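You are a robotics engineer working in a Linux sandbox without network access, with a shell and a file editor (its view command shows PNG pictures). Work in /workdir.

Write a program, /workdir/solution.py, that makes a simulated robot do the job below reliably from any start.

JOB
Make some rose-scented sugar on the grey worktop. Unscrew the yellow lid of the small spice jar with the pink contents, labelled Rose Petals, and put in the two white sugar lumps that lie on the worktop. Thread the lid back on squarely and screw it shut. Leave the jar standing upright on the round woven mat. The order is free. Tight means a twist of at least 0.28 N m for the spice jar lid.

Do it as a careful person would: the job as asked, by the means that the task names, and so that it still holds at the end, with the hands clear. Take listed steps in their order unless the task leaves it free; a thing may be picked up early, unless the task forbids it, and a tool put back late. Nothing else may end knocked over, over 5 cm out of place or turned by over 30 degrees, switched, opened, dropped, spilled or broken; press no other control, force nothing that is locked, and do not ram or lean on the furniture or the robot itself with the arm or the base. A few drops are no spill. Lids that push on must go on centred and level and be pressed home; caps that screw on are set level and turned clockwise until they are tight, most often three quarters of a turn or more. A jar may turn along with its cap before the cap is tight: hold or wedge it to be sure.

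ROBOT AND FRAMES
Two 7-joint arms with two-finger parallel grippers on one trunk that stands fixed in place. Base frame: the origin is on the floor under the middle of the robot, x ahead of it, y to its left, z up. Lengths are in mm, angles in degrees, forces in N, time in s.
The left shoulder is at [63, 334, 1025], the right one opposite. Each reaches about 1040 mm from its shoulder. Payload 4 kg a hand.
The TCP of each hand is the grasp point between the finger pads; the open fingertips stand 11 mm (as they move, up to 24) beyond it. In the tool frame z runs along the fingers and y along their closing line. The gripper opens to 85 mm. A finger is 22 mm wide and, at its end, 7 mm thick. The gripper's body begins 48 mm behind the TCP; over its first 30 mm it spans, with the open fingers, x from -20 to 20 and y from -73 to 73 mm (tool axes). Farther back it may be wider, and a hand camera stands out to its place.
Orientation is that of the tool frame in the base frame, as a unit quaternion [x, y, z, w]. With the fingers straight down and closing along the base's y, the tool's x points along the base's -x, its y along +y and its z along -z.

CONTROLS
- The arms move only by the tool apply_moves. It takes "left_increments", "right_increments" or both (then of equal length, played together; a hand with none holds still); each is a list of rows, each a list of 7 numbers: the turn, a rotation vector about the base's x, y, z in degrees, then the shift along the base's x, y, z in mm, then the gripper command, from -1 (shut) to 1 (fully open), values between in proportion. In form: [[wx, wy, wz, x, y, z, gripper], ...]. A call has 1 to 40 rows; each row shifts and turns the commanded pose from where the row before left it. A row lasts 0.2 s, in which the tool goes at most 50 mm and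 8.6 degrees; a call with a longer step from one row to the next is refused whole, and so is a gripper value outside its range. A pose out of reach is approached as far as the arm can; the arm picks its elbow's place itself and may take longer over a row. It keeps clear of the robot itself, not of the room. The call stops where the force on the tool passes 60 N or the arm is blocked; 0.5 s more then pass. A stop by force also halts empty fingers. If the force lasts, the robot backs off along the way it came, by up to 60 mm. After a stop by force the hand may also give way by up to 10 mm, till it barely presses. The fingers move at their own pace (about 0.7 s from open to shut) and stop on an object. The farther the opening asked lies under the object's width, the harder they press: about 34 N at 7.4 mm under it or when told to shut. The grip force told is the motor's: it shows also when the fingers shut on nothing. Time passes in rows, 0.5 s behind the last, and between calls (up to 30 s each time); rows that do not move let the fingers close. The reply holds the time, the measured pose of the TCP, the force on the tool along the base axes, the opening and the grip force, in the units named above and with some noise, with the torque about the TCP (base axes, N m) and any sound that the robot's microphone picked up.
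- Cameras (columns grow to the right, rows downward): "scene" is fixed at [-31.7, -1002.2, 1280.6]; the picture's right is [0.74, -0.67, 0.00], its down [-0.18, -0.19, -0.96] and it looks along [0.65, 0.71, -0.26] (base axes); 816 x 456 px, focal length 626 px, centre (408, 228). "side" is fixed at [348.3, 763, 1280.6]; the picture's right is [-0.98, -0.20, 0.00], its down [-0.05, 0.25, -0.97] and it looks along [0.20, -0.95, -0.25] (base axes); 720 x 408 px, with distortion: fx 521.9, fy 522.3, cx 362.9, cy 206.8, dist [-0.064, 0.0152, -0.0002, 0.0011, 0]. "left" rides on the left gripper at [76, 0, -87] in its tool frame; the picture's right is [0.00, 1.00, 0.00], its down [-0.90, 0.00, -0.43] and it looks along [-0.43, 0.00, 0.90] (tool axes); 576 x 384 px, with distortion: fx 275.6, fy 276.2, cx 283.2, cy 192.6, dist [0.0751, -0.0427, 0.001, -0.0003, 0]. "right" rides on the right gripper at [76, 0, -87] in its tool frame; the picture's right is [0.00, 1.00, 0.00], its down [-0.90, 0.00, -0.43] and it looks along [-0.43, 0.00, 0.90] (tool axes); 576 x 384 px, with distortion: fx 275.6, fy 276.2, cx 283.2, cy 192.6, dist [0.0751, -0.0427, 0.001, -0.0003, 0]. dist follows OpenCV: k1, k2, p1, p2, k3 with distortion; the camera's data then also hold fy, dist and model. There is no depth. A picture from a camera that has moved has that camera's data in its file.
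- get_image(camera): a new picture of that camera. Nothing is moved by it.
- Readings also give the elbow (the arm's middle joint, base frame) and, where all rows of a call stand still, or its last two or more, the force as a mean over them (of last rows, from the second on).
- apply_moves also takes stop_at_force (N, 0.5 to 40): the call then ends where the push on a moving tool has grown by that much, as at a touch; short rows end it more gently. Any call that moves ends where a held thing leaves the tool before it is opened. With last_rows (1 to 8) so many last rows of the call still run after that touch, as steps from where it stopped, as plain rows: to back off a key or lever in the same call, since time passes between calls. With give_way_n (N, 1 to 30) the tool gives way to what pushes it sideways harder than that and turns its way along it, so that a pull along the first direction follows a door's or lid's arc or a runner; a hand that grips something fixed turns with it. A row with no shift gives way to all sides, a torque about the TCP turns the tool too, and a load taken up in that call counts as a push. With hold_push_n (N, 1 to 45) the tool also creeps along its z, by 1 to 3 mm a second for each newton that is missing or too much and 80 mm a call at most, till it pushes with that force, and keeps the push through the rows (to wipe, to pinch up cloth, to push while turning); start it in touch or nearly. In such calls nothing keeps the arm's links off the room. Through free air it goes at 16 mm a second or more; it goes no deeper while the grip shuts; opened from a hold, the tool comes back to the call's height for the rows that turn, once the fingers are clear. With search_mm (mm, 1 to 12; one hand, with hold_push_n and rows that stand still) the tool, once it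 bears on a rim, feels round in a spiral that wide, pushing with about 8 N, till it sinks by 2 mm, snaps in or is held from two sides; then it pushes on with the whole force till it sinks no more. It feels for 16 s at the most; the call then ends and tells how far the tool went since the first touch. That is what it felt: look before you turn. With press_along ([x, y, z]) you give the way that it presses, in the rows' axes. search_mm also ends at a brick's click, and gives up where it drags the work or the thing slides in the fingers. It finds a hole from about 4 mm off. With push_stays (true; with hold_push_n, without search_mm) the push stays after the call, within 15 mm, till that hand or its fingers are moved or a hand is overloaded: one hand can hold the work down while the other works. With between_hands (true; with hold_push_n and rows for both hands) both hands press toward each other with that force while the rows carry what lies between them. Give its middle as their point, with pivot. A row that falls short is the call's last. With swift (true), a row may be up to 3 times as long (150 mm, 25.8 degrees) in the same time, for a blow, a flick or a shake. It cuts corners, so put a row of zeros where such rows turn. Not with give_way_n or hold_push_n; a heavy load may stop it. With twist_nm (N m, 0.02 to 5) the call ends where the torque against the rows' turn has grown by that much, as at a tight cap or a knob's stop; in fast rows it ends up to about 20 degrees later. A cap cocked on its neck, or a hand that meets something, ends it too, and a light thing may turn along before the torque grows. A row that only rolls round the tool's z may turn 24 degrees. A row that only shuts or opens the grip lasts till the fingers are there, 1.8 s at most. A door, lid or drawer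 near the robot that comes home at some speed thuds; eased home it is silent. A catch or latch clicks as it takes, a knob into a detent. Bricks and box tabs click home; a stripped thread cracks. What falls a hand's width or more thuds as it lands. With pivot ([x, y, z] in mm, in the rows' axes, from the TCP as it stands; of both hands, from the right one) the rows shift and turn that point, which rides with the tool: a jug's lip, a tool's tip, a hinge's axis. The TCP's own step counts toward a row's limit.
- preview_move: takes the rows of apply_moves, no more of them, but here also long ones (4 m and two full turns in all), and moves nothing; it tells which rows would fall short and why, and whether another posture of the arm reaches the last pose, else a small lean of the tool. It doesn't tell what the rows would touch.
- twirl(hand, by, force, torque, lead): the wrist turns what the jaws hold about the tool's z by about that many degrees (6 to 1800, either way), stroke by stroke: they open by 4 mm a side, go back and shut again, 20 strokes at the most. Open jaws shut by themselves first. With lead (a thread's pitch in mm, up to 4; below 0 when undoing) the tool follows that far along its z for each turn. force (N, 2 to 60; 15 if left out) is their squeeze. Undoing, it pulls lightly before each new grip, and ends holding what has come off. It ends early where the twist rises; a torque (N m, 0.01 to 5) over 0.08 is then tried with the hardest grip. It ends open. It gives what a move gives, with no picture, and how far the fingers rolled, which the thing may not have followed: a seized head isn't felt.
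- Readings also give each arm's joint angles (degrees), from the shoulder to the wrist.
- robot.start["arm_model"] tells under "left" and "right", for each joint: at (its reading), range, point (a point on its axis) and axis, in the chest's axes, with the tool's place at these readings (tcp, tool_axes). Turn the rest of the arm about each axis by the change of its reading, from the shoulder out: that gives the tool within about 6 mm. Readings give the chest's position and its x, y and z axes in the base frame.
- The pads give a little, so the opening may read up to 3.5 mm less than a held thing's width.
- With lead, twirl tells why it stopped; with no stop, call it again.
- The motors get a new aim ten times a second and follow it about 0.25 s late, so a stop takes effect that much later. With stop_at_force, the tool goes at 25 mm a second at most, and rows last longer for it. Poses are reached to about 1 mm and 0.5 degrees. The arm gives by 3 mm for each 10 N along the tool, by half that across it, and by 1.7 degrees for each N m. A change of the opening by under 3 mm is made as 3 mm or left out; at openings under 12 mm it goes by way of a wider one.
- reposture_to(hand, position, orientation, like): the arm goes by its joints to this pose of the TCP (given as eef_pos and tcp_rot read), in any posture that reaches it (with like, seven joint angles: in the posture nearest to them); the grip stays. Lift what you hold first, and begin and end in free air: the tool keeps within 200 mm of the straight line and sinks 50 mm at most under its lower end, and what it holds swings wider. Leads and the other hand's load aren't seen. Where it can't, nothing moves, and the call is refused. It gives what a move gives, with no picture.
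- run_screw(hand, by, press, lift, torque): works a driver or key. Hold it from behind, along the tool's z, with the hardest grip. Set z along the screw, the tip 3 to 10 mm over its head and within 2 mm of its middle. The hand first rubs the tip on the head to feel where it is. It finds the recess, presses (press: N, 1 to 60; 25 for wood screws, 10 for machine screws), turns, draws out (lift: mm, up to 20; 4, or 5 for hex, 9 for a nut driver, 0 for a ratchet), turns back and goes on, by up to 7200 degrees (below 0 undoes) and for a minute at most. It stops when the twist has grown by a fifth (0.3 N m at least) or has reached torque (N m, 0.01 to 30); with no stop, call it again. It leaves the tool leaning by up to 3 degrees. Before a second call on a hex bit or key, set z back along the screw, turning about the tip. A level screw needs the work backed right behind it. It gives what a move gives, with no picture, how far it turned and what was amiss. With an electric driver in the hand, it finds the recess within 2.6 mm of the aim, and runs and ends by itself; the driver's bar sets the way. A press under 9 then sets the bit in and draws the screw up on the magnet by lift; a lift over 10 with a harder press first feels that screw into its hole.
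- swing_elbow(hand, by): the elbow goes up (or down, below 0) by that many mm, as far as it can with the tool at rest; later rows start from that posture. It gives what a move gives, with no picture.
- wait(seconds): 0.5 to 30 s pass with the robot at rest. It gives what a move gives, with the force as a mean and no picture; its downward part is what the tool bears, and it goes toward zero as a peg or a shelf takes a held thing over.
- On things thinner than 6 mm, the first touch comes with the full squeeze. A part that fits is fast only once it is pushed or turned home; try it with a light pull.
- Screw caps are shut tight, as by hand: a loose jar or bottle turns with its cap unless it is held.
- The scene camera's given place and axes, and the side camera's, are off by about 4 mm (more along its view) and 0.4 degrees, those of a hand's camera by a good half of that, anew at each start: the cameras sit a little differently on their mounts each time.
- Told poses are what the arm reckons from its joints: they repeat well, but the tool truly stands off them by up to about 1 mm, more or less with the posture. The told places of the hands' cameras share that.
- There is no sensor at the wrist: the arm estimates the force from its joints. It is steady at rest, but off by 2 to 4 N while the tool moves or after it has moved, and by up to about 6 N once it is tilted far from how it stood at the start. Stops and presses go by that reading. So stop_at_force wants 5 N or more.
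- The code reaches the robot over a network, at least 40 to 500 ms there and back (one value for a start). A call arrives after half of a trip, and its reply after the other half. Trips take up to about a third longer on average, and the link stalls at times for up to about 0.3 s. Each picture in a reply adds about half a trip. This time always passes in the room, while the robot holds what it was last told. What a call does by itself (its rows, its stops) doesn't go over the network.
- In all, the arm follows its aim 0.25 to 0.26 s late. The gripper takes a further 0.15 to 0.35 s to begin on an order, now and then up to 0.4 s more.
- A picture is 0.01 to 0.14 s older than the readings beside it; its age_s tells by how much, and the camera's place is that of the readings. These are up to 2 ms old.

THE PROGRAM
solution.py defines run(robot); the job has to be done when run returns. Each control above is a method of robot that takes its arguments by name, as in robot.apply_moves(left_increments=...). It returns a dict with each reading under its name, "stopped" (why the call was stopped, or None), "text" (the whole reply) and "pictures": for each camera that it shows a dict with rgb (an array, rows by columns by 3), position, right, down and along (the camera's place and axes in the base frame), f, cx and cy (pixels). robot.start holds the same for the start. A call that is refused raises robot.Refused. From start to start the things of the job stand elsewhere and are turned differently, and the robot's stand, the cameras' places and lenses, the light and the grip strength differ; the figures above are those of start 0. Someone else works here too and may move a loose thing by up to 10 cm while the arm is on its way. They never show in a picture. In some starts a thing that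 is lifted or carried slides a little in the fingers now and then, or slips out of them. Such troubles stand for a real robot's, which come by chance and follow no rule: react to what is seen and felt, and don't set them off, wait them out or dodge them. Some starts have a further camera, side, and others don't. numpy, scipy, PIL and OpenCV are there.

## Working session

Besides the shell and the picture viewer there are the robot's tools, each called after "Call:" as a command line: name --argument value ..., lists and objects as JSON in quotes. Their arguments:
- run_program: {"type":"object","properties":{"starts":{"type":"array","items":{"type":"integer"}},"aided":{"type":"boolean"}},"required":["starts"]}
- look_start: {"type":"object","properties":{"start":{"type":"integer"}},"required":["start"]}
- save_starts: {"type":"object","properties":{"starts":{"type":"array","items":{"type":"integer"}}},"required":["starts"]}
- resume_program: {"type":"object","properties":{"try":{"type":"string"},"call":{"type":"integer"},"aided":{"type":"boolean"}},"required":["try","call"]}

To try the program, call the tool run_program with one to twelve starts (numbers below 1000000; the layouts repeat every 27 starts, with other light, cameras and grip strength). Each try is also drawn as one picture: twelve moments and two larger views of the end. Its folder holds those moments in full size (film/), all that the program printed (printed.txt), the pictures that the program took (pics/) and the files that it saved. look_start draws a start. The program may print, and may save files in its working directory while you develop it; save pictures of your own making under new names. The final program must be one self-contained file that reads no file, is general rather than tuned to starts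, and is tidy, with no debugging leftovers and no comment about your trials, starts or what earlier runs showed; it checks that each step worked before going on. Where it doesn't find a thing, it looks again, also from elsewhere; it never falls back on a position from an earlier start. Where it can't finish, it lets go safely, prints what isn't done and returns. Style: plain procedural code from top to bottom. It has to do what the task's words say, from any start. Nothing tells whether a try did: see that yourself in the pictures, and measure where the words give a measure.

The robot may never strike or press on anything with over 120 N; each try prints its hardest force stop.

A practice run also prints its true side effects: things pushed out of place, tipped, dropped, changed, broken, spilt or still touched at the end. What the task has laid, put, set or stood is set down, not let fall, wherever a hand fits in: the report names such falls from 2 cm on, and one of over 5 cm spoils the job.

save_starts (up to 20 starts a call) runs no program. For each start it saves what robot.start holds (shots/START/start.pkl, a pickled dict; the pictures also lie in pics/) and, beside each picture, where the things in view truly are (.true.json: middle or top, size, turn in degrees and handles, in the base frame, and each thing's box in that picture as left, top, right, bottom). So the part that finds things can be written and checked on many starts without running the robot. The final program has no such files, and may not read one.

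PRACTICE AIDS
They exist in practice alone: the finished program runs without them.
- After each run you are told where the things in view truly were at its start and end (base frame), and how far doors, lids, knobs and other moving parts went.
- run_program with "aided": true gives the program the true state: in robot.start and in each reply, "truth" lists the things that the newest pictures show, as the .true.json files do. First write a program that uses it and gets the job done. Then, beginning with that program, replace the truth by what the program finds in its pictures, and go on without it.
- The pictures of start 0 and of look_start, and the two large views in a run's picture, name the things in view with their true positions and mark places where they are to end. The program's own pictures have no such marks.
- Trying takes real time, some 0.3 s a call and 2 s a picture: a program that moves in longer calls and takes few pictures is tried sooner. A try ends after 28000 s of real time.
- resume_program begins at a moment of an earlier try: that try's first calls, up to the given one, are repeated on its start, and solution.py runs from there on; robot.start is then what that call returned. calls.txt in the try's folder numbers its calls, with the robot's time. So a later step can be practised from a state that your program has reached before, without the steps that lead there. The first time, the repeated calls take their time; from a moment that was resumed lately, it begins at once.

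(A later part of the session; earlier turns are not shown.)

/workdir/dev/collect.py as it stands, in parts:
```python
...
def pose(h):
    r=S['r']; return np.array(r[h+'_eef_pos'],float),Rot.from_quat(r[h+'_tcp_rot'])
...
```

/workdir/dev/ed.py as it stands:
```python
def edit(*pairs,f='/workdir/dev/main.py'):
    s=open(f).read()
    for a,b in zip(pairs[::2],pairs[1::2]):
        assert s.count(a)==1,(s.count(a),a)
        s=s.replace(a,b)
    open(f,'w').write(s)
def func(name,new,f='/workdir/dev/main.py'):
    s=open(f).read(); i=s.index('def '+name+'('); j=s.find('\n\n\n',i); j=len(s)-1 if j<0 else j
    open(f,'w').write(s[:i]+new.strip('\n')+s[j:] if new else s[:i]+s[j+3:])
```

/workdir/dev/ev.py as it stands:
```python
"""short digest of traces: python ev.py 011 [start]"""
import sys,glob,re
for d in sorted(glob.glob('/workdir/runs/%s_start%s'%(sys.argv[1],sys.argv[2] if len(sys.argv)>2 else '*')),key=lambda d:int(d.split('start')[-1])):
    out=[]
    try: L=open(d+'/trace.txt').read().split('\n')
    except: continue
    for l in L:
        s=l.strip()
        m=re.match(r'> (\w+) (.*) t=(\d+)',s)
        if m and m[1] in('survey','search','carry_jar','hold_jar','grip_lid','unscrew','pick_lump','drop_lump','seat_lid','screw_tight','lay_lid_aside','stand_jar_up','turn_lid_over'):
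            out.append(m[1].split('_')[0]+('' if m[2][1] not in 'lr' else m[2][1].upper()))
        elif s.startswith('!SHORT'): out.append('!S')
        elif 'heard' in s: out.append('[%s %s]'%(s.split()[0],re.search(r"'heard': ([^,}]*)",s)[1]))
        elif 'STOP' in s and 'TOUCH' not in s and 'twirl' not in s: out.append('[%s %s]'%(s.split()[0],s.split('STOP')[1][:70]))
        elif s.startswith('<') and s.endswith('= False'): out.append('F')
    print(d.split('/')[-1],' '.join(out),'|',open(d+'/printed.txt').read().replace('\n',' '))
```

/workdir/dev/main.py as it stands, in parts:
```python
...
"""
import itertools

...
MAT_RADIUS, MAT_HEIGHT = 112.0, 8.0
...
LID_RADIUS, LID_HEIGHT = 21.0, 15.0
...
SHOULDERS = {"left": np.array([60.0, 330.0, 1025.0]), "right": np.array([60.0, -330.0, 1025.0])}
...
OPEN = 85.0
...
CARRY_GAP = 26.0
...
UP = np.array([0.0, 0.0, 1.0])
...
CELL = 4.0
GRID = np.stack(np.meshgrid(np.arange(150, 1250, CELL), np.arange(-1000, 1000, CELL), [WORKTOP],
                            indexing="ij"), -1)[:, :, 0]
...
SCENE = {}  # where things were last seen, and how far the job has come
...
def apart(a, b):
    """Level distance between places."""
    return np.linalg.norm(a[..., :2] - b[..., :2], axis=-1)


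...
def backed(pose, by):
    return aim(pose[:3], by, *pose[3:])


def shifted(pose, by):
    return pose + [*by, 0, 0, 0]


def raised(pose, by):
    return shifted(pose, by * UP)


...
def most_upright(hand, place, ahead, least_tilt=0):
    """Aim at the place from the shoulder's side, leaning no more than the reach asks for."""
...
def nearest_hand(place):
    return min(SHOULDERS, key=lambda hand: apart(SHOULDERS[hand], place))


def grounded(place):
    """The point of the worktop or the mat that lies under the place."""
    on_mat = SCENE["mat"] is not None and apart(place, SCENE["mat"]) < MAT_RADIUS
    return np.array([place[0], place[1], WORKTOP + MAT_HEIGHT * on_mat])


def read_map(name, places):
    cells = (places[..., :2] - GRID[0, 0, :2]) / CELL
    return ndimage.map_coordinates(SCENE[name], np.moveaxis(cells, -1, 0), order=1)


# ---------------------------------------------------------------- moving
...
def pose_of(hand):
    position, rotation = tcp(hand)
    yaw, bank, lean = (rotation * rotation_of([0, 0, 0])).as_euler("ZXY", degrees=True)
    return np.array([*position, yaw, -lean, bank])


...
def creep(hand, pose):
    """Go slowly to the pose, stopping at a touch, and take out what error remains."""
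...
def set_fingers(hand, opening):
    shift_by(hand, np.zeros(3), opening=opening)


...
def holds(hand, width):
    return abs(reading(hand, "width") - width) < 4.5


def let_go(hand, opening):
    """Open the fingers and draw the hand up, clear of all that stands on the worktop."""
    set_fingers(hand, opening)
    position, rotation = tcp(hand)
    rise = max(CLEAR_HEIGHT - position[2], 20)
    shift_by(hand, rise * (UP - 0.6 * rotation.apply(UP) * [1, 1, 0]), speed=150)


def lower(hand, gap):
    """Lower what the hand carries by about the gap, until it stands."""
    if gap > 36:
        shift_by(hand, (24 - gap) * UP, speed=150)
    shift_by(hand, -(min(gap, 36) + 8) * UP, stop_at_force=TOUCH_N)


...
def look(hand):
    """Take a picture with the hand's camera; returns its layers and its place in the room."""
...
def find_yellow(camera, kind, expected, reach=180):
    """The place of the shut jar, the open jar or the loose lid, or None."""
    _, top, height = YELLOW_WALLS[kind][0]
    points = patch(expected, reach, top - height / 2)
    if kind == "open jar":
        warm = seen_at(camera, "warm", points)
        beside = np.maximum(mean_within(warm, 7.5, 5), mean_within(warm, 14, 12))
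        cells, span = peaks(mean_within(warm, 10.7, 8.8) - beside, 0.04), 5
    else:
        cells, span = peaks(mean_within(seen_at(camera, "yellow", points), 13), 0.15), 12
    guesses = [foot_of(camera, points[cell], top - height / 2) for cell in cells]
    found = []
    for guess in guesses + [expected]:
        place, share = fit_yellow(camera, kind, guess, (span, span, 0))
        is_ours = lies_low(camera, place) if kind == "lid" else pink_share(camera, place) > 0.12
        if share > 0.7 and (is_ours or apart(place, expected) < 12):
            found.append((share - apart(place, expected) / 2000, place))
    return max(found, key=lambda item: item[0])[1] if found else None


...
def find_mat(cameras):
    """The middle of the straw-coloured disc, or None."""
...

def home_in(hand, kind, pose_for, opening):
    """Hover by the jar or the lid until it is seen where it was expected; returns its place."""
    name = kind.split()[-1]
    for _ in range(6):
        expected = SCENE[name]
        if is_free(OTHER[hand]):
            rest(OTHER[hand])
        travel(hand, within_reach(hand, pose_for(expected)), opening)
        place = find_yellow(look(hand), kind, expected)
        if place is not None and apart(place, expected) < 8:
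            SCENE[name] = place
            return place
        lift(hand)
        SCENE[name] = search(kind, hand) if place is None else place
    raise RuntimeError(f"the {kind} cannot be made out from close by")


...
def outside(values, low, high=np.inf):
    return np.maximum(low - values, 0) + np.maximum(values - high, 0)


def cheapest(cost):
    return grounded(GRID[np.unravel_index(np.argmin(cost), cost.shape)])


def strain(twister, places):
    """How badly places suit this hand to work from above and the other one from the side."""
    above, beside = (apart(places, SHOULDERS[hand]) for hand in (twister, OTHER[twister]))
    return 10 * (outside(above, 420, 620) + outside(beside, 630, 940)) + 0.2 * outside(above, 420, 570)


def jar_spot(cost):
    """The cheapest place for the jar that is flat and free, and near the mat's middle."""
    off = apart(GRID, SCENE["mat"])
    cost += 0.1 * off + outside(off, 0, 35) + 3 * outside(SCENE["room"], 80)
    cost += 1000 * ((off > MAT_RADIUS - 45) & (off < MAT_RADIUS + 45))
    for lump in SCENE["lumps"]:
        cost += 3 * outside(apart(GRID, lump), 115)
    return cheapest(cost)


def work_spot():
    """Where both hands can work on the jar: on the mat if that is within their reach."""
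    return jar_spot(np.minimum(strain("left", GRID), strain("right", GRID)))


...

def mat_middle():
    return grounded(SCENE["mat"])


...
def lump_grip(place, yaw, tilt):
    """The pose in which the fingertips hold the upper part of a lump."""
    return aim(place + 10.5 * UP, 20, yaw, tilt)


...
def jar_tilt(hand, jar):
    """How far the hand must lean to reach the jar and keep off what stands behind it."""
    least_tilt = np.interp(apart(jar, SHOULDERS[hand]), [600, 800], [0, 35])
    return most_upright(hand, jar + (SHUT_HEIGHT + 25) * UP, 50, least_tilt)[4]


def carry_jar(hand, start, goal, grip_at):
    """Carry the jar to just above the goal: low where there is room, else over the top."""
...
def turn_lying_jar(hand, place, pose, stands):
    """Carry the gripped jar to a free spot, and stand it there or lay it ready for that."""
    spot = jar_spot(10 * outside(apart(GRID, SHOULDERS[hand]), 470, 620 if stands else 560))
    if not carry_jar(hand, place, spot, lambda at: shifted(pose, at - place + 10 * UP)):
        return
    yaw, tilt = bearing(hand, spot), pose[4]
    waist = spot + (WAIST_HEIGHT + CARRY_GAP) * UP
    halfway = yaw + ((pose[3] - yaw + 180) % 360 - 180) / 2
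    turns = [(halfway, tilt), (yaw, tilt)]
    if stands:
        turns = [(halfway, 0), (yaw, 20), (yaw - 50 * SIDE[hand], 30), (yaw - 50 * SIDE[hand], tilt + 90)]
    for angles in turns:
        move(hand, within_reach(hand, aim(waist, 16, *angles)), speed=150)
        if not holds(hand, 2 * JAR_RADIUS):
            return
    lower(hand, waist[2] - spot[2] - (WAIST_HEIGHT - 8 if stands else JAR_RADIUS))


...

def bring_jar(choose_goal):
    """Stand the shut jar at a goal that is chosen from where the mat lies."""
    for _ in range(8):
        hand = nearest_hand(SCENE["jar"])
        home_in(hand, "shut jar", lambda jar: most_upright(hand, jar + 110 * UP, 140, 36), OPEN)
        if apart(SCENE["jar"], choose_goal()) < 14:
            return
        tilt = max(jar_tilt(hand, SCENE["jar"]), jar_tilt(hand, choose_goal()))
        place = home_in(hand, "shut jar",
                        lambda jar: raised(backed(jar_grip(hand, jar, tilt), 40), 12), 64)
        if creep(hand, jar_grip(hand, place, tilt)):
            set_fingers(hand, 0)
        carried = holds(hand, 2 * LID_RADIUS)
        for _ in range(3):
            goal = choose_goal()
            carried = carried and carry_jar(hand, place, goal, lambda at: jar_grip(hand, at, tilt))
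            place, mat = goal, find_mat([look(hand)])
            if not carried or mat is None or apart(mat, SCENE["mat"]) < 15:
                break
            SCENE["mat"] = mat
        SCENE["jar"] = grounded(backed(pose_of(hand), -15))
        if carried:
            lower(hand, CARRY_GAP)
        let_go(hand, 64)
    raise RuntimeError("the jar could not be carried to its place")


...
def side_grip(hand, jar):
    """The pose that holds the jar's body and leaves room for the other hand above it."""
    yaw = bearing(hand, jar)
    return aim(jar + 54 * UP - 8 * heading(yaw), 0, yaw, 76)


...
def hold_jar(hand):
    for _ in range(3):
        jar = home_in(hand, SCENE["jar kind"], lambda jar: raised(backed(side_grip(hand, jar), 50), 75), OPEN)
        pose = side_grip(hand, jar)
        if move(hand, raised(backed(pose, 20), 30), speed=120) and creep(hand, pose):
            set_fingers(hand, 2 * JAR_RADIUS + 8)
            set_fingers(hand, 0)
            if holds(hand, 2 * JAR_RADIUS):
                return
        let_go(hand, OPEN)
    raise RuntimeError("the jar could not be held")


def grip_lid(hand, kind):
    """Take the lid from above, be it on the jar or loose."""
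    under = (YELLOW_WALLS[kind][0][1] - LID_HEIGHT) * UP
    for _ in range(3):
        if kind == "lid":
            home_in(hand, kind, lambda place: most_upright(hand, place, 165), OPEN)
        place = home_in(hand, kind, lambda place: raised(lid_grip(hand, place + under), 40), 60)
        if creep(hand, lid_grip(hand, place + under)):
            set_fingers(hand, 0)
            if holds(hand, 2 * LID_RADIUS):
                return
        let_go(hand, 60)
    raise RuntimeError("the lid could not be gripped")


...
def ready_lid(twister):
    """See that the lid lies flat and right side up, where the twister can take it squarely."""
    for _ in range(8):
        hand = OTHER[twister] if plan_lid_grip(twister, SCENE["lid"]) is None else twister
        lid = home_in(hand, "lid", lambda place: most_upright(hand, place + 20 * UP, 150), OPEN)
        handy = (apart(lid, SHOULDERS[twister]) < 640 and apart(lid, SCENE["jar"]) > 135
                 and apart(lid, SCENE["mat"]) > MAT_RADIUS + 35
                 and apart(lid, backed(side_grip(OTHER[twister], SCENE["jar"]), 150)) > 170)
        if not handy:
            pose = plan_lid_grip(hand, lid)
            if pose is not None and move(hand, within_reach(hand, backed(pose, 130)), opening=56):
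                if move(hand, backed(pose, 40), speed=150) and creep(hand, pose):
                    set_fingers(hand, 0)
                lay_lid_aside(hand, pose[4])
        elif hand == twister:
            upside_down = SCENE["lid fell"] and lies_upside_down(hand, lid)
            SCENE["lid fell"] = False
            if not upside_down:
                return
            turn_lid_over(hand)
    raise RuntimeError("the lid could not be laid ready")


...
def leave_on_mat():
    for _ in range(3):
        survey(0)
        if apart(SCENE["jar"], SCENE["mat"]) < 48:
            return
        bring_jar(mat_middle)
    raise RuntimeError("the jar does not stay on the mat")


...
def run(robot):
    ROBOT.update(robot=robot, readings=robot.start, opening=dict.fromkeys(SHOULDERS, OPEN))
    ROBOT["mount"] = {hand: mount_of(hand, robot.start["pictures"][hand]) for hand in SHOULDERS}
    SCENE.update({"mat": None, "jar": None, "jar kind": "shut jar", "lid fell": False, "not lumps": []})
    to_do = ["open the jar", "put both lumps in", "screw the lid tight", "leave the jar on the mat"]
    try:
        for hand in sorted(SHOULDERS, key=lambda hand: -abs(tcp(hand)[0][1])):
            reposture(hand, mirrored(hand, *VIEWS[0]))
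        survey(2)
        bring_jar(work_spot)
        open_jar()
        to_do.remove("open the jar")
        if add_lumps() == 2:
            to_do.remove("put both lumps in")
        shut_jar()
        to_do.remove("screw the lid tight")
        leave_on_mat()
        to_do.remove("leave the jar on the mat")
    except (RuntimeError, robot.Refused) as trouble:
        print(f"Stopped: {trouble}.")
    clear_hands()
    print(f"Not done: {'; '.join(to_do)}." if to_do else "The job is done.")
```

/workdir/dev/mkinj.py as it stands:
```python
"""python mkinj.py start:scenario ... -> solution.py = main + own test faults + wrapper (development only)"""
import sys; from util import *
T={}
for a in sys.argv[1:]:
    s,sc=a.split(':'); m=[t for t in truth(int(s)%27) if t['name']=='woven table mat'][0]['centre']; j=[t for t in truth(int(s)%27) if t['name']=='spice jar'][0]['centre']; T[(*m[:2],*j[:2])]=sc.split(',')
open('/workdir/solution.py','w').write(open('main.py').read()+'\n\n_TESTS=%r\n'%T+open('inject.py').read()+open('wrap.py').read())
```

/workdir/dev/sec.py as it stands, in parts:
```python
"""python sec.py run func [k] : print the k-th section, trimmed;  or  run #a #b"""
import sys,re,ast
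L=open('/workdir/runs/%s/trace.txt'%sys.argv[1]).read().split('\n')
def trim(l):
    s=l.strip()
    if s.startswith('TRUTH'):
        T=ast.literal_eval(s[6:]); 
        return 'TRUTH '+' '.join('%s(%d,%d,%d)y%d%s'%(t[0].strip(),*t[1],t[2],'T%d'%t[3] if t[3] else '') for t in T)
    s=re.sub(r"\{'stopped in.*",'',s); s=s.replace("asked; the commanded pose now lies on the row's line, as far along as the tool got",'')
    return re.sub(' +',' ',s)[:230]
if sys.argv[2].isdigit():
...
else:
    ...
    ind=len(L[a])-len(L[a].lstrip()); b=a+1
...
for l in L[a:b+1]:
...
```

Call:
run_program --starts '[108,111,116,125,127,132]' --aided true

```text
start 108: the program ran to its end; ended at 221 s after 85 calls; force stops 0; side effects: none; picture: runs/013_start108/film.png
truly, at the start (base frame, mm): spice jar middle [810.0, -601.0, 935.0], turned -163.0 degrees; woven table mat middle [530.0, -119.0, 894.0], turned 103.0 degrees; sugar lump middle [428.0, -522.0, 897.0], turned -101.0 degrees; sugar lump middle [725.0, 120.0, 897.0], turned 35.0 degrees; dishwasher program dial middle [408.0, 90.0, 772.0], turned to 0.0 degrees (shut 0.0, open 240.0); dishwasher start button middle [417.0, -190.0, 766.0], slid to -0.0 (shut 0.0, open 2.0)
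truly, at the end (base frame, mm): spice jar middle [531.0, -118.0, 943.0], turned -137.0 degrees; woven table mat middle [531.0, -119.0, 894.0], turned 103.0 degrees; sugar lump middle [428.0, -522.0, 897.0], turned -101.0 degrees; sugar lump middle [725.0, 120.0, 897.0], turned 35.0 degrees; tissue box middle [900.0, -146.0, 926.0], turned -85.0 degrees; spice jar lid middle [574.0, -272.0, 897.0], turned 25.0 degrees; dishwasher program dial middle [408.0, 90.0, 772.0], turned to 0.0 degrees (shut 0.0, open 240.0); spice jar lid middle [890.0, -526.0, 976.0], turned -81.0 degrees; spice jar lid middle [880.0, -376.0, 976.0], turned -69.0 degrees; spice jar middle [890.0, -526.0, 935.0], turned -81.0 degrees; coffee grinder speed dial middle [839.0, -740.0, 986.0], turned to 0.0 degrees (shut 0.0, open 120.0); spice jar middle [880.0, -376.0, 935.0], turned -69.0 degrees; copper beaker middle [940.0, 505.0, 935.0], turned -78.0 degrees; cutlery drawer middle [628.0, -443.0, 708.0], slid to 0.0 (shut 0.0, open 368.0); coffee grinder middle [910.0, -740.0, 1045.0], turned -90.0 degrees
truly, parts that move: dishwasher program dial turns from 0 (shut) to 240 (open) degrees: 0 at the start, 0 to 0 on the way, 0 at the end; dishwasher start button slides from 0 (shut) to 2 (open) mm: -0 at the start, -0 to -0 on the way, -0 at the end; extractor switch turns from -8 (shut) to 8 (open) degrees: -8 at the start, -8 to -8 on the way, -8 at the end; coffee grinder speed dial turns from 0 (shut) to 120 (open) degrees: 0 at the start, 0 to 0 on the way, 0 at the end; cutlery drawer slides from 0 (shut) to 368 (open) mm: 0 at the start, 0 to 0 on the way, 0 at the end; air fryer basket slides from 0 (shut) to 195 (open) mm: 0 at the start, 0 to 0 on the way, 0 at the end
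_run(robot)
         ~~~~^^^^^^^
  File "solution.py", line 1171, in run
    if add_lumps() == 2:
       ~~~~~~~~~^^
  File "solution.py", line 1239, in g
    try: r=f(*a,**k)
           ~^^^^^^^^
  File "solution.py", line 1132, in add_lumps
    grip = pick_lump(SCENE["lumps"].pop(0))
  File "solution.py", line 1239, in g
    try: r=f(*a,**k)
           ~^^^^^^^^
  File "solution.py", line 1076, in pick_lump
    if lump and creep(hand, lump_grip(lump[0], *pose[3:])):
                            ~~~~~~~~~^^^^^^^^^^^^^^^^^^^^
TypeError: lump_grip() takes 3 positional arguments but 4 were given

t=220

start 111: the program ran to its end; ended at 267 s after 113 calls; force stops 0; side effects: none; picture: runs/013_start111/film.png
truly, at the start (base frame, mm): spice jar middle [913.0, -533.0, 935.0], turned -36.0 degrees; woven table mat middle [601.0, 32.0, 894.0], turned 20.0 degrees; sugar lump middle [682.0, -345.0, 897.0], turned -143.0 degrees; sugar lump middle [711.0, 224.0, 897.0], turned -12.0 degrees
truly, at the end (base frame, mm): spice jar middle [575.0, 42.0, 943.0], turned -24.0 degrees; woven table mat middle [601.0, 32.0, 894.0], turned 20.0 degrees; sugar lump middle [682.0, -345.0, 897.0], turned -143.0 degrees; sugar lump middle [711.0, 224.0, 897.0], turned -12.0 degrees; spice jar lid middle [890.0, -383.0, 976.0], turned -81.0 degrees; spice jar middle [890.0, -383.0, 935.0], turned -81.0 degrees; spice jar lid middle [880.0, -233.0, 976.0], turned -69.0 degrees; spice jar middle [880.0, -233.0, 935.0], turned -69.0 degrees; cutlery drawer middle [628.0, -443.0, 708.0], slid to 0.0 (shut 0.0, open 368.0); hanging mug middle [887.0, 509.0, 1317.0], turned -90.0 degrees; spice jar lid middle [518.0, 180.0, 897.0], turned 167.0 degrees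; tissue box middle [900.0, -3.0, 926.0], turned -85.0 degrees; coffee grinder speed dial middle [839.0, -740.0, 986.0], turned to 0.0 degrees (shut 0.0, open 120.0); heart-shaped trivet middle [1000.0, -190.0, 1209.0], turned -90.0 degrees; extractor switch middle [1019.0, -385.0, 1235.0], turned to -8.0 degrees (shut -8.0, open 8.0)
truly, parts that move: extractor switch turns from -8 (shut) to 8 (open) degrees: -8 at the start, -8 to -8 on the way, -8 at the end; dishwasher program dial turns from 0 (shut) to 240 (open) degrees: 0 at the start, 0 to 0 on the way, 0 at the end; coffee grinder speed dial turns from 0 (shut) to 120 (open) degrees: 0 at the start, 0 to 0 on the way, 0 at the end; cutlery drawer slides from 0 (shut) to 368 (open) mm: 0 at the start, 0 to 0 on the way, 0 at the end
_run(robot)
         ~~~~^^^^^^^
  File "solution.py", line 1171, in run
    if add_lumps() == 2:
       ~~~~~~~~~^^
  File "solution.py", line 1239, in g
    try: r=f(*a,**k)
           ~^^^^^^^^
  File "solution.py", line 1132, in add_lumps
    grip = pick_lump(SCENE["lumps"].pop(0))
  File "solution.py", line 1239, in g
    try: r=f(*a,**k)
           ~^^^^^^^^
  File "solution.py", line 1076, in pick_lump
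    if lump and creep(hand, lump_grip(lump[0], *pose[3:])):
                            ~~~~~~~~~^^^^^^^^^^^^^^^^^^^^
TypeError: lump_grip() takes 3 positional arguments but 4 were given

t=266

start 116: the program ran to its end; ended at 252 s after 115 calls; force stops 0; side effects: none; picture: runs/013_start116/film.png
truly, at the start (base frame, mm): spice jar middle [803.0, -618.0, 935.0], turned -72.0 degrees; woven table mat middle [551.0, 11.0, 894.0], turned 89.0 degrees; sugar lump middle [741.0, -289.0, 897.0], turned 154.0 degrees; sugar lump middle [755.0, 105.0, 897.0], turned -169.0 degrees; dishwasher program dial middle [458.0, 40.0, 772.0], turned to 0.0 degrees (shut 0.0, open 240.0); dishwasher power button middle [467.0, 100.0, 766.0], slid to -0.0 (shut 0.0, open 2.0)
truly, at the end (base frame, mm): spice jar middle [570.0, 40.0, 943.0], turned 35.0 degrees; woven table mat middle [550.0, 14.0, 894.0], turned 89.0 degrees; sugar lump middle [741.0, -289.0, 897.0], turned 154.0 degrees; sugar lump middle [755.0, 105.0, 897.0], turned -169.0 degrees; spice jar lid middle [632.0, 59.0, 905.0], turned -99.0 degrees; tissue box middle [950.0, -86.0, 926.0], turned -85.0 degrees; dishwasher program dial middle [458.0, 40.0, 772.0], turned to 0.0 degrees (shut 0.0, open 240.0); copper beaker middle [990.0, 455.0, 935.0], turned -78.0 degrees
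truly, parts that move: dishwasher program dial turns from 0 (shut) to 240 (open) degrees: 0 at the start, 0 to 0 on the way, 0 at the end; dishwasher power button slides from 0 (shut) to 2 (open) mm: -0 at the start, -0 to -0 on the way, -0 at the end; dishwasher start button slides from 0 (shut) to 2 (open) mm: -0 at the start, -0 to -0 on the way, -0 at the end; coffee grinder speed dial turns from 0 (shut) to 120 (open) degrees: 0 at the start, 0 to 0 on the way, 0 at the end; extractor switch turns from -8 (shut) to 8 (open) degrees: -8 at the start, -8 to -8 on the way, -8 at the end; cutlery drawer slides from 0 (shut) to 368 (open) mm: 0 at the start, 0 to 0 on the way, 0 at the end; air fryer temperature dial turns from 0 (shut) to 270 (open) degrees: 0 at the start, 0 to 0 on the way, 0 at the end; air fryer basket slides from 0 (shut) to 195 (open) mm: 0 at the start, 0 to 0 on the way, 0 at the end
_run(robot)
         ~~~~^^^^^^^
  File "solution.py", line 1171, in run
    if add_lumps() == 2:
       ~~~~~~~~~^^
  File "solution.py", line 1239, in g
    try: r=f(*a,**k)
           ~^^^^^^^^
  File "solution.py", line 1132, in add_lumps
    grip = pick_lump(SCENE["lumps"].pop(0))
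  File "solution.py", line 1239, in g
    try: r=f(*a,**k)
           ~^^^^^^^^
  File "solution.py", line 1076, in pick_lump
    if lump and creep(hand, lump_grip(lump[0], *pose[3:])):
                            ~~~~~~~~~^^^^^^^^^^^^^^^^^^^^
TypeError: lump_grip() takes 3 positional arguments but 4 were given

t=252

start 125: the program ran to its end; ended at 243 s after 101 calls; force stops 0; side effects: none; picture: runs/013_start125/film.png
truly, at the start (base frame, mm): spice jar middle [771.0, -734.0, 935.0], turned 0.0 degrees; woven table mat middle [531.0, -108.0, 894.0], turned 121.0 degrees; sugar lump middle [570.0, -408.0, 897.0], turned 165.0 degrees; sugar lump middle [485.0, 136.0, 897.0], turned 13.0 degrees; dishwasher program dial middle [408.0, 90.0, 772.0], turned to 0.0 degrees (shut 0.0, open 240.0); dishwasher start button middle [417.0, -190.0, 766.0], slid to -0.0 (shut 0.0, open 2.0)
truly, at the end (base frame, mm): spice jar middle [533.0, -108.0, 943.0], turned 130.0 degrees; woven table mat middle [533.0, -107.0, 894.0], turned 121.0 degrees; sugar lump middle [570.0, -408.0, 897.0], turned 165.0 degrees; sugar lump middle [485.0, 136.0, 897.0], turned 13.0 degrees; spice jar lid middle [578.0, -263.0, 897.0], turned -68.0 degrees; spice jar lid middle [798.0, -430.0, 976.0], turned -69.0 degrees; spice jar middle [798.0, -430.0, 935.0], turned -69.0 degrees; cutlery drawer middle [628.0, -443.0, 708.0], slid to 0.0 (shut 0.0, open 368.0); spice jar lid middle [808.0, -580.0, 976.0], turned -81.0 degrees; spice jar middle [808.0, -580.0, 935.0], turned -81.0 degrees; tissue box middle [818.0, -200.0, 926.0], turned -85.0 degrees; dishwasher start button middle [417.0, -190.0, 766.0], slid to -0.0 (shut 0.0, open 2.0);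 hanging mug middle [887.0, 649.0, 1317.0], turned -90.0 degrees; coffee grinder speed dial middle [839.0, -740.0, 986.0], turned to 0.0 degrees (shut 0.0, open 120.0)
truly, parts that move: dishwasher program dial turns from 0 (shut) to 240 (open) degrees: 0 at the start, 0 to 0 on the way, 0 at the end; dishwasher start button slides from 0 (shut) to 2 (open) mm: -0 at the start, -0 to -0 on the way, -0 at the end; extractor switch turns from -8 (shut) to 8 (open) degrees: -8 at the start, -8 to -8 on the way, -8 at the end; dishwasher power button slides from 0 (shut) to 2 (open) mm: -0 at the start, -0 to -0 on the way, -0 at the end; coffee grinder speed dial turns from 0 (shut) to 120 (open) degrees: 0 at the start, 0 to 0 on the way, 0 at the end; air fryer temperature dial turns from 0 (shut) to 270 (open) degrees: 0 at the start, 0 to 0 on the way, 0 at the end; air fryer basket slides from 0 (shut) to 195 (open) mm: 0 at the start, 0 to 0 on the way, 0 at the end; air fryer timer dial turns from 0 (shut) to 270 (open) degrees: 0 at the start, 0 to 0 on the way, 0 at the end
_run(robot)
         ~~~~^^^^^^^
  File "solution.py", line 1171, in run
    if add_lumps() == 2:
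       ~~~~~~~~~^^
  File "solution.py", line 1239, in g
    try: r=f(*a,**k)
           ~^^^^^^^^
  File "solution.py", line 1132, in add_lumps
    grip = pick_lump(SCENE["lumps"].pop(0))
  File "solution.py", line 1239, in g
    try: r=f(*a,**k)
           ~^^^^^^^^
  File "solution.py", line 1076, in pick_lump
    if lump and creep(hand, lump_grip(lump[0], *pose[3:])):
                            ~~~~~~~~~^^^^^^^^^^^^^^^^^^^^
TypeError: lump_grip() takes 3 positional arguments but 4 were given

t=242

start 127: the program ran to its end; ended at 141 s after 58 calls; force stops 0; side effects: none; picture: runs/013_start127/film.png
truly, at the start (base frame, mm): spice jar middle [750.0, -411.0, 935.0], turned 4.0 degrees; woven table mat middle [616.0, -148.0, 894.0], turned 24.0 degrees; sugar lump middle [441.0, -209.0, 897.0], turned 29.0 degrees; sugar lump middle [591.0, 289.0, 897.0], turned 102.0 degrees; dishwasher program dial middle [408.0, 40.0, 772.0], turned to 0.0 degrees (shut 0.0, open 240.0); dishwasher power button middle [417.0, 100.0, 766.0], slid to -0.0 (shut 0.0, open 2.0); dishwasher start button middle [417.0, -240.0, 766.0], slid to -0.0 (shut 0.0, open 2.0); spice jar lid middle [750.0, -411.0, 976.0], turned 4.0 degrees
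truly, at the end (base frame, mm): spice jar middle [601.0, -153.0, 943.0], turned 33.0 degrees; woven table mat middle [617.0, -149.0, 894.0], turned 24.0 degrees; sugar lump middle [441.0, -209.0, 897.0], turned 29.0 degrees; sugar lump middle [591.0, 289.0, 897.0], turned 102.0 degrees; dishwasher power button middle [417.0, 100.0, 766.0], slid to -0.0 (shut 0.0, open 2.0); spice jar lid middle [513.0, -276.0, 897.0], turned -164.0 degrees; dishwasher program dial middle [408.0, 40.0, 772.0], turned to 0.0 degrees (shut 0.0, open 240.0); spice jar lid middle [890.0, -480.0, 976.0], turned -81.0 degrees; copper beaker middle [940.0, 455.0, 935.0], turned -78.0 degrees; spice jar middle [890.0, -480.0, 935.0], turned -81.0 degrees; spice jar lid middle [880.0, -330.0, 976.0], turned -69.0 degrees; spice jar middle [880.0, -330.0, 935.0], turned -69.0 degrees; coffee grinder speed dial middle [839.0, -790.0, 986.0], turned to 0.0 degrees (shut 0.0, open 120.0)
truly, parts that move: dishwasher program dial turns from 0 (shut) to 240 (open) degrees: 0 at the start, 0 to 0 on the way, 0 at the end; dishwasher power button slides from 0 (shut) to 2 (open) mm: -0 at the start, -0 to -0 on the way, -0 at the end; dishwasher start button slides from 0 (shut) to 2 (open) mm: -0 at the start, -0 to -0 on the way, -0 at the end; extractor switch turns from -8 (shut) to 8 (open) degrees: -8 at the start, -8 to -8 on the way, -8 at the end; cutlery drawer slides from 0 (shut) to 368 (open) mm: 0 at the start, 0 to 0 on the way, 0 at the end; coffee grinder speed dial turns from 0 (shut) to 120 (open) degrees: 0 at the start, 0 to 0 on the way, 0 at the end
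_run(robot)
         ~~~~^^^^^^^
  File "solution.py", line 1171, in run
    if add_lumps() == 2:
       ~~~~~~~~~^^
  File "solution.py", line 1239, in g
    try: r=f(*a,**k)
           ~^^^^^^^^
  File "solution.py", line 1132, in add_lumps
    grip = pick_lump(SCENE["lumps"].pop(0))
  File "solution.py", line 1239, in g
    try: r=f(*a,**k)
           ~^^^^^^^^
  File "solution.py", line 1076, in pick_lump
    if lump and creep(hand, lump_grip(lump[0], *pose[3:])):
                            ~~~~~~~~~^^^^^^^^^^^^^^^^^^^^
TypeError: lump_grip() takes 3 positional arguments but 4 were given

t=141

start 132: the program ran to its end; ended at 135 s after 57 calls; force stops 0; side effects: none; picture: runs/013_start132/film.png
truly, at the start (base frame, mm): spice jar middle [608.0, -345.0, 935.0], turned 83.0 degrees; woven table mat middle [584.0, -180.0, 894.0], turned 6.0 degrees; sugar lump middle [689.0, -409.0, 897.0], turned 116.0 degrees; sugar lump middle [577.0, 143.0, 897.0], turned -112.0 degrees; spice jar lid middle [608.0, -345.0, 976.0], turned 83.0 degrees; dishwasher program dial middle [408.0, 90.0, 772.0], turned to 0.0 degrees (shut 0.0, open 240.0); dishwasher power button middle [417.0, 150.0, 766.0], slid to -0.0 (shut 0.0, open 2.0); spice jar lid middle [808.0, -430.0, 976.0], turned -69.0 degrees
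truly, at the end (base frame, mm): spice jar middle [581.0, -180.0, 943.0], turned 100.0 degrees; woven table mat middle [584.0, -180.0, 894.0], turned 6.0 degrees; sugar lump middle [689.0, -409.0, 897.0], turned 116.0 degrees; sugar lump middle [577.0, 143.0, 897.0], turned -112.0 degrees; spice jar lid middle [808.0, -430.0, 976.0], turned -69.0 degrees; spice jar middle [808.0, -430.0, 935.0], turned -69.0 degrees; spice jar lid middle [818.0, -580.0, 976.0], turned -81.0 degrees; spice jar middle [818.0, -580.0, 935.0], turned -81.0 degrees; spice jar lid middle [487.0, -323.0, 897.0], turned -49.0 degrees; tissue box middle [828.0, -200.0, 926.0], turned -85.0 degrees; coffee grinder speed dial middle [839.0, -740.0, 986.0], turned to 0.0 degrees (shut 0.0, open 120.0); hanging mug middle [887.0, 509.0, 1317.0], turned -90.0 degrees; dishwasher start button middle [417.0, -190.0, 766.0], slid to -0.0 (shut 0.0, open 2.0); coffee grinder middle [910.0, -740.0, 1045.0], turned -90.0 degrees; hanging mug middle [887.0, 649.0, 1317.0], turned -90.0 degrees; extractor switch middle [1020.0, -385.0, 1235.0], turned to -8.0 degrees (shut -8.0, open 8.0)
truly, parts that move: dishwasher program dial turns from 0 (shut) to 240 (open) degrees: 0 at the start, 0 to 0 on the way, 0 at the end; dishwasher power button slides from 0 (shut) to 2 (open) mm: -0 at the start, -0 to -0 on the way, -0 at the end; extractor switch turns from -8 (shut) to 8 (open) degrees: -8 at the start, -8 to -8 on the way, -8 at the end; dishwasher start button slides from 0 (shut) to 2 (open) mm: -0 at the start, -0 to -0 on the way, -0 at the end; coffee grinder speed dial turns from 0 (shut) to 120 (open) degrees: 0 at the start, 0 to 0 on the way, 0 at the end
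_run(robot)
         ~~~~^^^^^^^
  File "solution.py", line 1171, in run
    if add_lumps() == 2:
       ~~~~~~~~~^^
  File "solution.py", line 1239, in g
    try: r=f(*a,**k)
           ~^^^^^^^^
  File "solution.py", line 1132, in add_lumps
    grip = pick_lump(SCENE["lumps"].pop(0))
  File "solution.py", line 1239, in g
    try: r=f(*a,**k)
           ~^^^^^^^^
  File "solution.py", line 1076, in pick_lump
    if lump and creep(hand, lump_grip(lump[0], *pose[3:])):
                            ~~~~~~~~~^^^^^^^^^^^^^^^^^^^^
TypeError: lump_grip() takes 3 positional arguments but 4 were given

t=135
```

```bash
cd /workdir/dev; python - <<'E'
from ed import *
edit('lump_grip(lump[0], *pose[3:])','shifted(pose, lump[0] - place)')
E
sed -i "s/'turn_lid_over')/'turn_lid_over','turn_lying_jar','ready_lid','lies_upside_down')/; s/elif s.startswith('!SHORT')/elif s.startswith('INJECT'): out.append('<<'+s[7:]+'>>')\n        elif s.startswith('!SHORT')/; s/.replace('\\\\n',' '))/.replace('\\\\n',' ')[-130:])/; s/\[1\]\[:70\]/[1][-95:][:40]/" ev.py; python ev.py 013 | cut -d'|' -f1; python sec.py 013_start111 stand_jar_up 0 | grep -v look | sed 's/F \[.*\] Tz [-0-9.]* //; s/mat(.*//' | cut -c1-170
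```

```text
013_start108 survey carryR <<tip/0.5/90>> F search stand turnR carryR holdL gripR unscrewR layR pick 
013_start111 survey carryR <<tip/0.2/100>> F search stand turnR carryR [#41 ow 8 (right hand)': 'the held thing left] !S F turnR carryR carryR [#74 ow 5 (right hand)': 'the held thing left] F holdR gripL unscrewL layL pick 
013_start116 survey carryR <<tip/0.6/0>> F search stand turnR carryR turnR carryR carryR holdR gripL unscrewL layL <<liddrop/0.4/30>> [#102 'thud'] pick 
013_start125 survey carryR <<tip/1/200>> F search stand turnL carryL carryR holdL gripR unscrewR layR pick 
013_start127 survey carryR holdL gripR unscrewR layR pick 
013_start132 survey carryR holdL gripR unscrewR layR <<liddrop/0.8/50>> [#44 'thud'] pick 
> stand_jar_up ([ 829.9 -340.2 890. ]) t=62
#33 apply r 65.4 [ 765.1 -339.3 1108.1] y-0.6 t20.0 w85.2/0 q [ -4 45 -12 32 10 84 -3]
TRUTH jar(827,-342,915)y12T90 
< find_yellow (cam34, shut jar, [ 829.9 -340.2 890. ], 300) = None
< find_lying_jar (cam34) = ([ 830.9 -341.3 890. ], 108.03)
< plan_lying_grip ([ 830.9 -341.3 890. ], 108.03) = (right, [ 826.2 -337.1 928.7 108. -20. -12. ], True)
#35 apply r 70.0 [ 779. -297.6 1066.5] y103.7 t-19.6 w66.4/0 q [ 8 53 -11 25 28 89 95]
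#36 apply r 72.1 [ 812.9 -325.7 969.8] y103.5 t-19.6 w66.4/0 q [ 5 58 -11 32 28 77 93]
#37 apply r 74.8 [ 826. -336.3 928.9] y103.5 t-19.6 w66.4/0 q [ 4 61 -10 32 28 73 93]
#38 apply r 75.9 [ 826.4 -337.9 928.9] y103.9 t-19.5 w66.4/0 q [ 3 60 -11 34 28 72 93]
#39 apply r 78.2 [ 826.5 -337.6 929.3] y103.9 t-19.4 w50.1/41 q [ 3 61 -11 33 28 72 93]
> turn_lying_jar (right, [ 830.9 -341.3 890. ], [ 826.2 -337.1 928.7 108. -20. -12. ], True) t=78
> carry_jar (right, [ 830.9 -341.3 890. ], [574. 16. 898.], <lambda>) t=78
< low_way ([ 830.9 -341.3 890. ], [574. 16. 898.]) = ([574. 16. 898.])
#40 apply r 79.9 [ 826.2 -336.8 964.3] y103.6 t-19.6 w50.1/42 q [ 4 61 -10 26 28 79 96]
#41 apply r 82.1 [ 722.8 -193.4 968.1] y103.4 t-19.9 w11.2/1 q [17 47 -9 55 30 70 75] STOP row 8 (right hand): the held thing left the tool; the commanded pose is now the
!SHORT right [569.3 20.2 972.7 108. -20. -12. ] rest [-153.5 213.6 4.6] [0.3 0.3 0.2]
< carry_jar = False
#42 apply r 84.0 [ 722.9 -193.1 968. ] y103.4 t-19.8 w66.4/0 q [17 47 -9 55 30 70 75]
#43 apply r 85.9 [ 710.6 -181.7 1040.1] y103.4 t-19.8 w66.0/0 q [ 19 44 -10 47 29 81 78]
#44 apply r 88.0 [ 700.6 -184.2 1140.1] y103.4 t-19.8 w66.4/0 q [20 45 -9 26 28 99 86]
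#45 repos r 92.9 [ 539.2 -505.1 1140.3] y-20.0 t15.0 w66.0/0 q [-6 16 20 73 -7 77 6]
#46 apply r 95.8 [ 663.8 -209.3 1108.3] y11.1 t20.0 w85.2/0 q [17 28 10 62 -5 70 3]
TRUTH jar(774,-241,915)y19T90 
< find_yellow (cam47, shut jar, [ 727.5 -197.7 890. ], 300) = None
< find_lying_jar (cam47) = ([ 777.2 -242.3 890. ], 112.38)
< plan_lying_grip ([ 777.2 -242.3 890. ], 112.38) = (right, [ 772.3 -238.4 928.7 112.4 -20. -12. ], True)
#48 apply r 98.0 [ 712.6 -250.6 1108.2] y7.3 t19.8 w85.2/0 q [11 35 10 50 -7 76 4]
TRUTH jar(774,-241,915)y19T90 
< find_yellow (cam49, shut jar, [ 777.2 -242.3 890. ], 300) = None
< find_lying_jar (cam49) = ([ 775.8 -239.3 890. ], 113.37)
< plan_lying_grip ([ 775.8 -239.3 890. ], 113.37) = (right, [ 770.8 -235.5 928.7 113.4 -20. -12. ], True)
#50 apply r 102.5 [ 723.9 -199.5 1066.6] y108.9 t-19.2 w66.4/0 q [19 43 -1 43 20 81 90]
#51 apply r 104.6 [ 755.8 -225.3 970. ] y108.7 t-19.7 w66.4/0 q [16 48 -1 51 21 68 88]
#52 apply r 107.4 [ 771.1 -235.3 929. ] y109.2 t-19.6 w66.4/0 q [15 52 -1 52 21 63 89]
#53 apply r 109.4 [ 771.1 -235.3 929.7] y109.2 t-19.6 w48.4/41 q [15 52 -1 52 21 63 89]
> turn_lying_jar (right, [ 775.8 -239.3 890. ], [ 770.8 -235.5 928.7 113.4 -20. -12. ], True) t=109
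> carry_jar (right, [ 775.8 -239.3 890. ], [574. 16. 898.], <lambda>) t=109
< low_way ([ 775.8 -239.3 890. ], [574. 16. 898.]) = ([574. 16. 898.])
#54 apply r 111.1 [ 770.8 -235.3 964.5] y109.2 t-19.6 w48.4/41 q [15 50 -1 48 21 68 91]
#55 apply r 114.7 [569.6 19.6 971.7] y109.2 t-19.3 w48.4/41 q [46 43 1 61 23 74 60]
< carry_jar = True
#56 apply r 117.2 [573.7 16.3 984.2] y73.7 t-0.3 w48.4/41 q [34 47 -1 46 1 87 40]
#57 apply r 119.8 [569.4 12.3 983.8] y33.9 t20.3 w48.4/41 q [38 30 7 81 -5 49 4]
#58 apply r 122.5 [573.3 7.8 981. ] y83.8 t30.1 w48.4/41 q [ 9 36 -20 77 -18 54 69]
#59 apply r 125.0 [572.7 1.1 973.3] y83.8 t69.9 w48.4/41 q [-27 59 -56 97 -47 31 120]
#60 apply r 127.2 [572.3 1.3 949.8] y84.2 t69.8 w48.4/41 q [-27 62 -56 98 -48 30 123] STOP row 1 (right hand): TOUCH 
#61 apply r 128.8 [572.3 1.2 949.8] y84.0 t69.8 w66.0/0 q [-27 62 -56 98 -48 30 123]
#62 apply r 130.9 [ 566.5 -48.9 1040. ] y84.0 t69.8 w66.0/0 q [-33 50 -56 96 -46 42 113]
#63 apply r 133.0 [ 566.1 -48.8 1140.1] y84.2 t69.8 w66.0/0 q [-34 40 -57 89 -45 52 100]
#64 repos r 138.7 [ 539.3 -505.1 1140.7] y-19.9 t14.8 w66.0/0 q [-7 16 19 72 -6 77 5]
#65 apply r 142.3 [ 519.3 -18.6 1115.9] y33.8 t20.2 w84.8/0 q [32 19 -4 74 2 67 -2]
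TRUTH jar(575,17,943)y-24 
< find_yellow (cam66, shut jar, [573.9 16.2 898. ], 300) = [574.8 16.7 898. ]
< find_lying_jar (cam66) = None
< stand_jar_up = [574.8 16.7 898. ]
```

```bash
cd /workdir/dev; cat > /tmp/e.py <<'E'
import sys; sys.path.insert(0,'/workdir/dev')
from ed import *
func('jar_spot','''
def mat_cost(places):
    return 0.4 * apart(places, SCENE["mat"])


def jar_cost(places):
    """How badly places suit the jar, which wants flat and free ground near the mat's middle."""
    off = apart(places, SCENE["mat"])
    cost = 0.1 * off + outside(off, 0, 35) + 3 * outside(read_map("room", places), 80)
    cost += 1000 * ((off > MAT_RADIUS - 45) & (off < MAT_RADIUS + 45))
    return cost + sum(3 * outside(apart(places, lump), 115) for lump in SCENE["lumps"])
''')
func('work_spot','''
def work_cost(places):
    """How badly places suit both hands to work on the jar."""
    return jar_cost(places) + np.minimum(strain("left", places), strain("right", places))
''')
func('mat_middle','')
func('read_map','''
def read_map(name, places):
    cells = ((places[..., :2] - GRID[0, 0, :2]) / CELL).reshape(-1, 2)
    return ndimage.map_coordinates(SCENE[name], cells.T, order=1).reshape(places.shape[:-1])
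''')
func('bring_jar','''
def bring_jar(cost_of):
    """Stand the shut jar where the cost is about lowest, following the mat if that is moved."""
    for _ in range(10):
        hand = nearest_hand(SCENE["jar"])
        place = home_in(hand, "shut jar", lambda at: most_upright(hand, at + 110 * UP, 140, 36))
        goal = cheapest(cost_of(GRID))
        if apart(place, goal) < 14 or cost_of(place) < cost_of(goal) + 16:
            return
        tilt = max(jar_tilt(hand, place), jar_tilt(hand, goal))
        grip_at = functools.partial(jar_grip, hand, tilt=tilt)
        place = home_in(hand, "shut jar", lambda at: raised(backed(grip_at(at), 40), 12), 64)
        if creep(hand, grip_at(place)):
            set_fingers(hand, 0)
        for _ in range(3):
            if not (holds(hand, 2 * LID_RADIUS) and carry_jar(hand, place, goal, grip_at)):
                break
            mat = find_mat([look(hand)])
            if mat is None or apart(mat, SCENE["mat"]) < 15:
                break
            SCENE["mat"] = mat
            place, goal = goal, cheapest(cost_of(GRID))
        SCENE["jar"] = grounded(backed(pose_of(hand), -15))
        if holds(hand, 2 * LID_RADIUS):
            lower(hand, CARRY_GAP)
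        let_go(hand, 64)
    raise RuntimeError("the jar could not be carried to its place")
''')
edit('import itertools','import functools\nimport itertools','def home_in(hand, kind, pose_for, opening):','def home_in(hand, kind, pose_for, opening=OPEN):',
'lambda jar: raised(backed(side_grip(hand, jar), 50), 75), OPEN)','lambda at: raised(backed(side_grip(hand, at), 50), 75))',
'lambda place: most_upright(hand, place, 165), OPEN)','lambda at: most_upright(hand, at, 165))',
'lambda place: most_upright(hand, place + 20 * UP, 150), OPEN)','lambda at: most_upright(hand, at + 20 * UP, 150))',
'''    spot = jar_spot(10 * outside(apart(GRID, SHOULDERS[hand]), 470, 620 if stands else 560))
''','''    out_of_reach = outside(apart(GRID, SHOULDERS[hand]), 470, 620 if stands else 560)
    spot = cheapest(jar_cost(GRID) + 10 * out_of_reach)
''','bring_jar(mat_middle)','bring_jar(mat_cost)','bring_jar(work_spot)','bring_jar(work_cost)','share > 0.7 and','share > 0.78 and')
E
python /tmp/e.py; python mkinj.py 108:flip 111:lumpdrop/0.7,flip 116:liddrop/0.4/30 125:tip/1/20,lidtilt/9/0 127:lumpdrop/0.9,seatdrop/0.7 132:lidtilt/-6/1,lumpdrop/0.3,liddrop/0.8/50; python -c "import ast;ast.parse(open('/workdir/solution.py').read())"; grep -n "pose\[3:\]\|\[3:\]" main.py
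```

```text
91:    return aim(pose[:3], by, *pose[3:])
```

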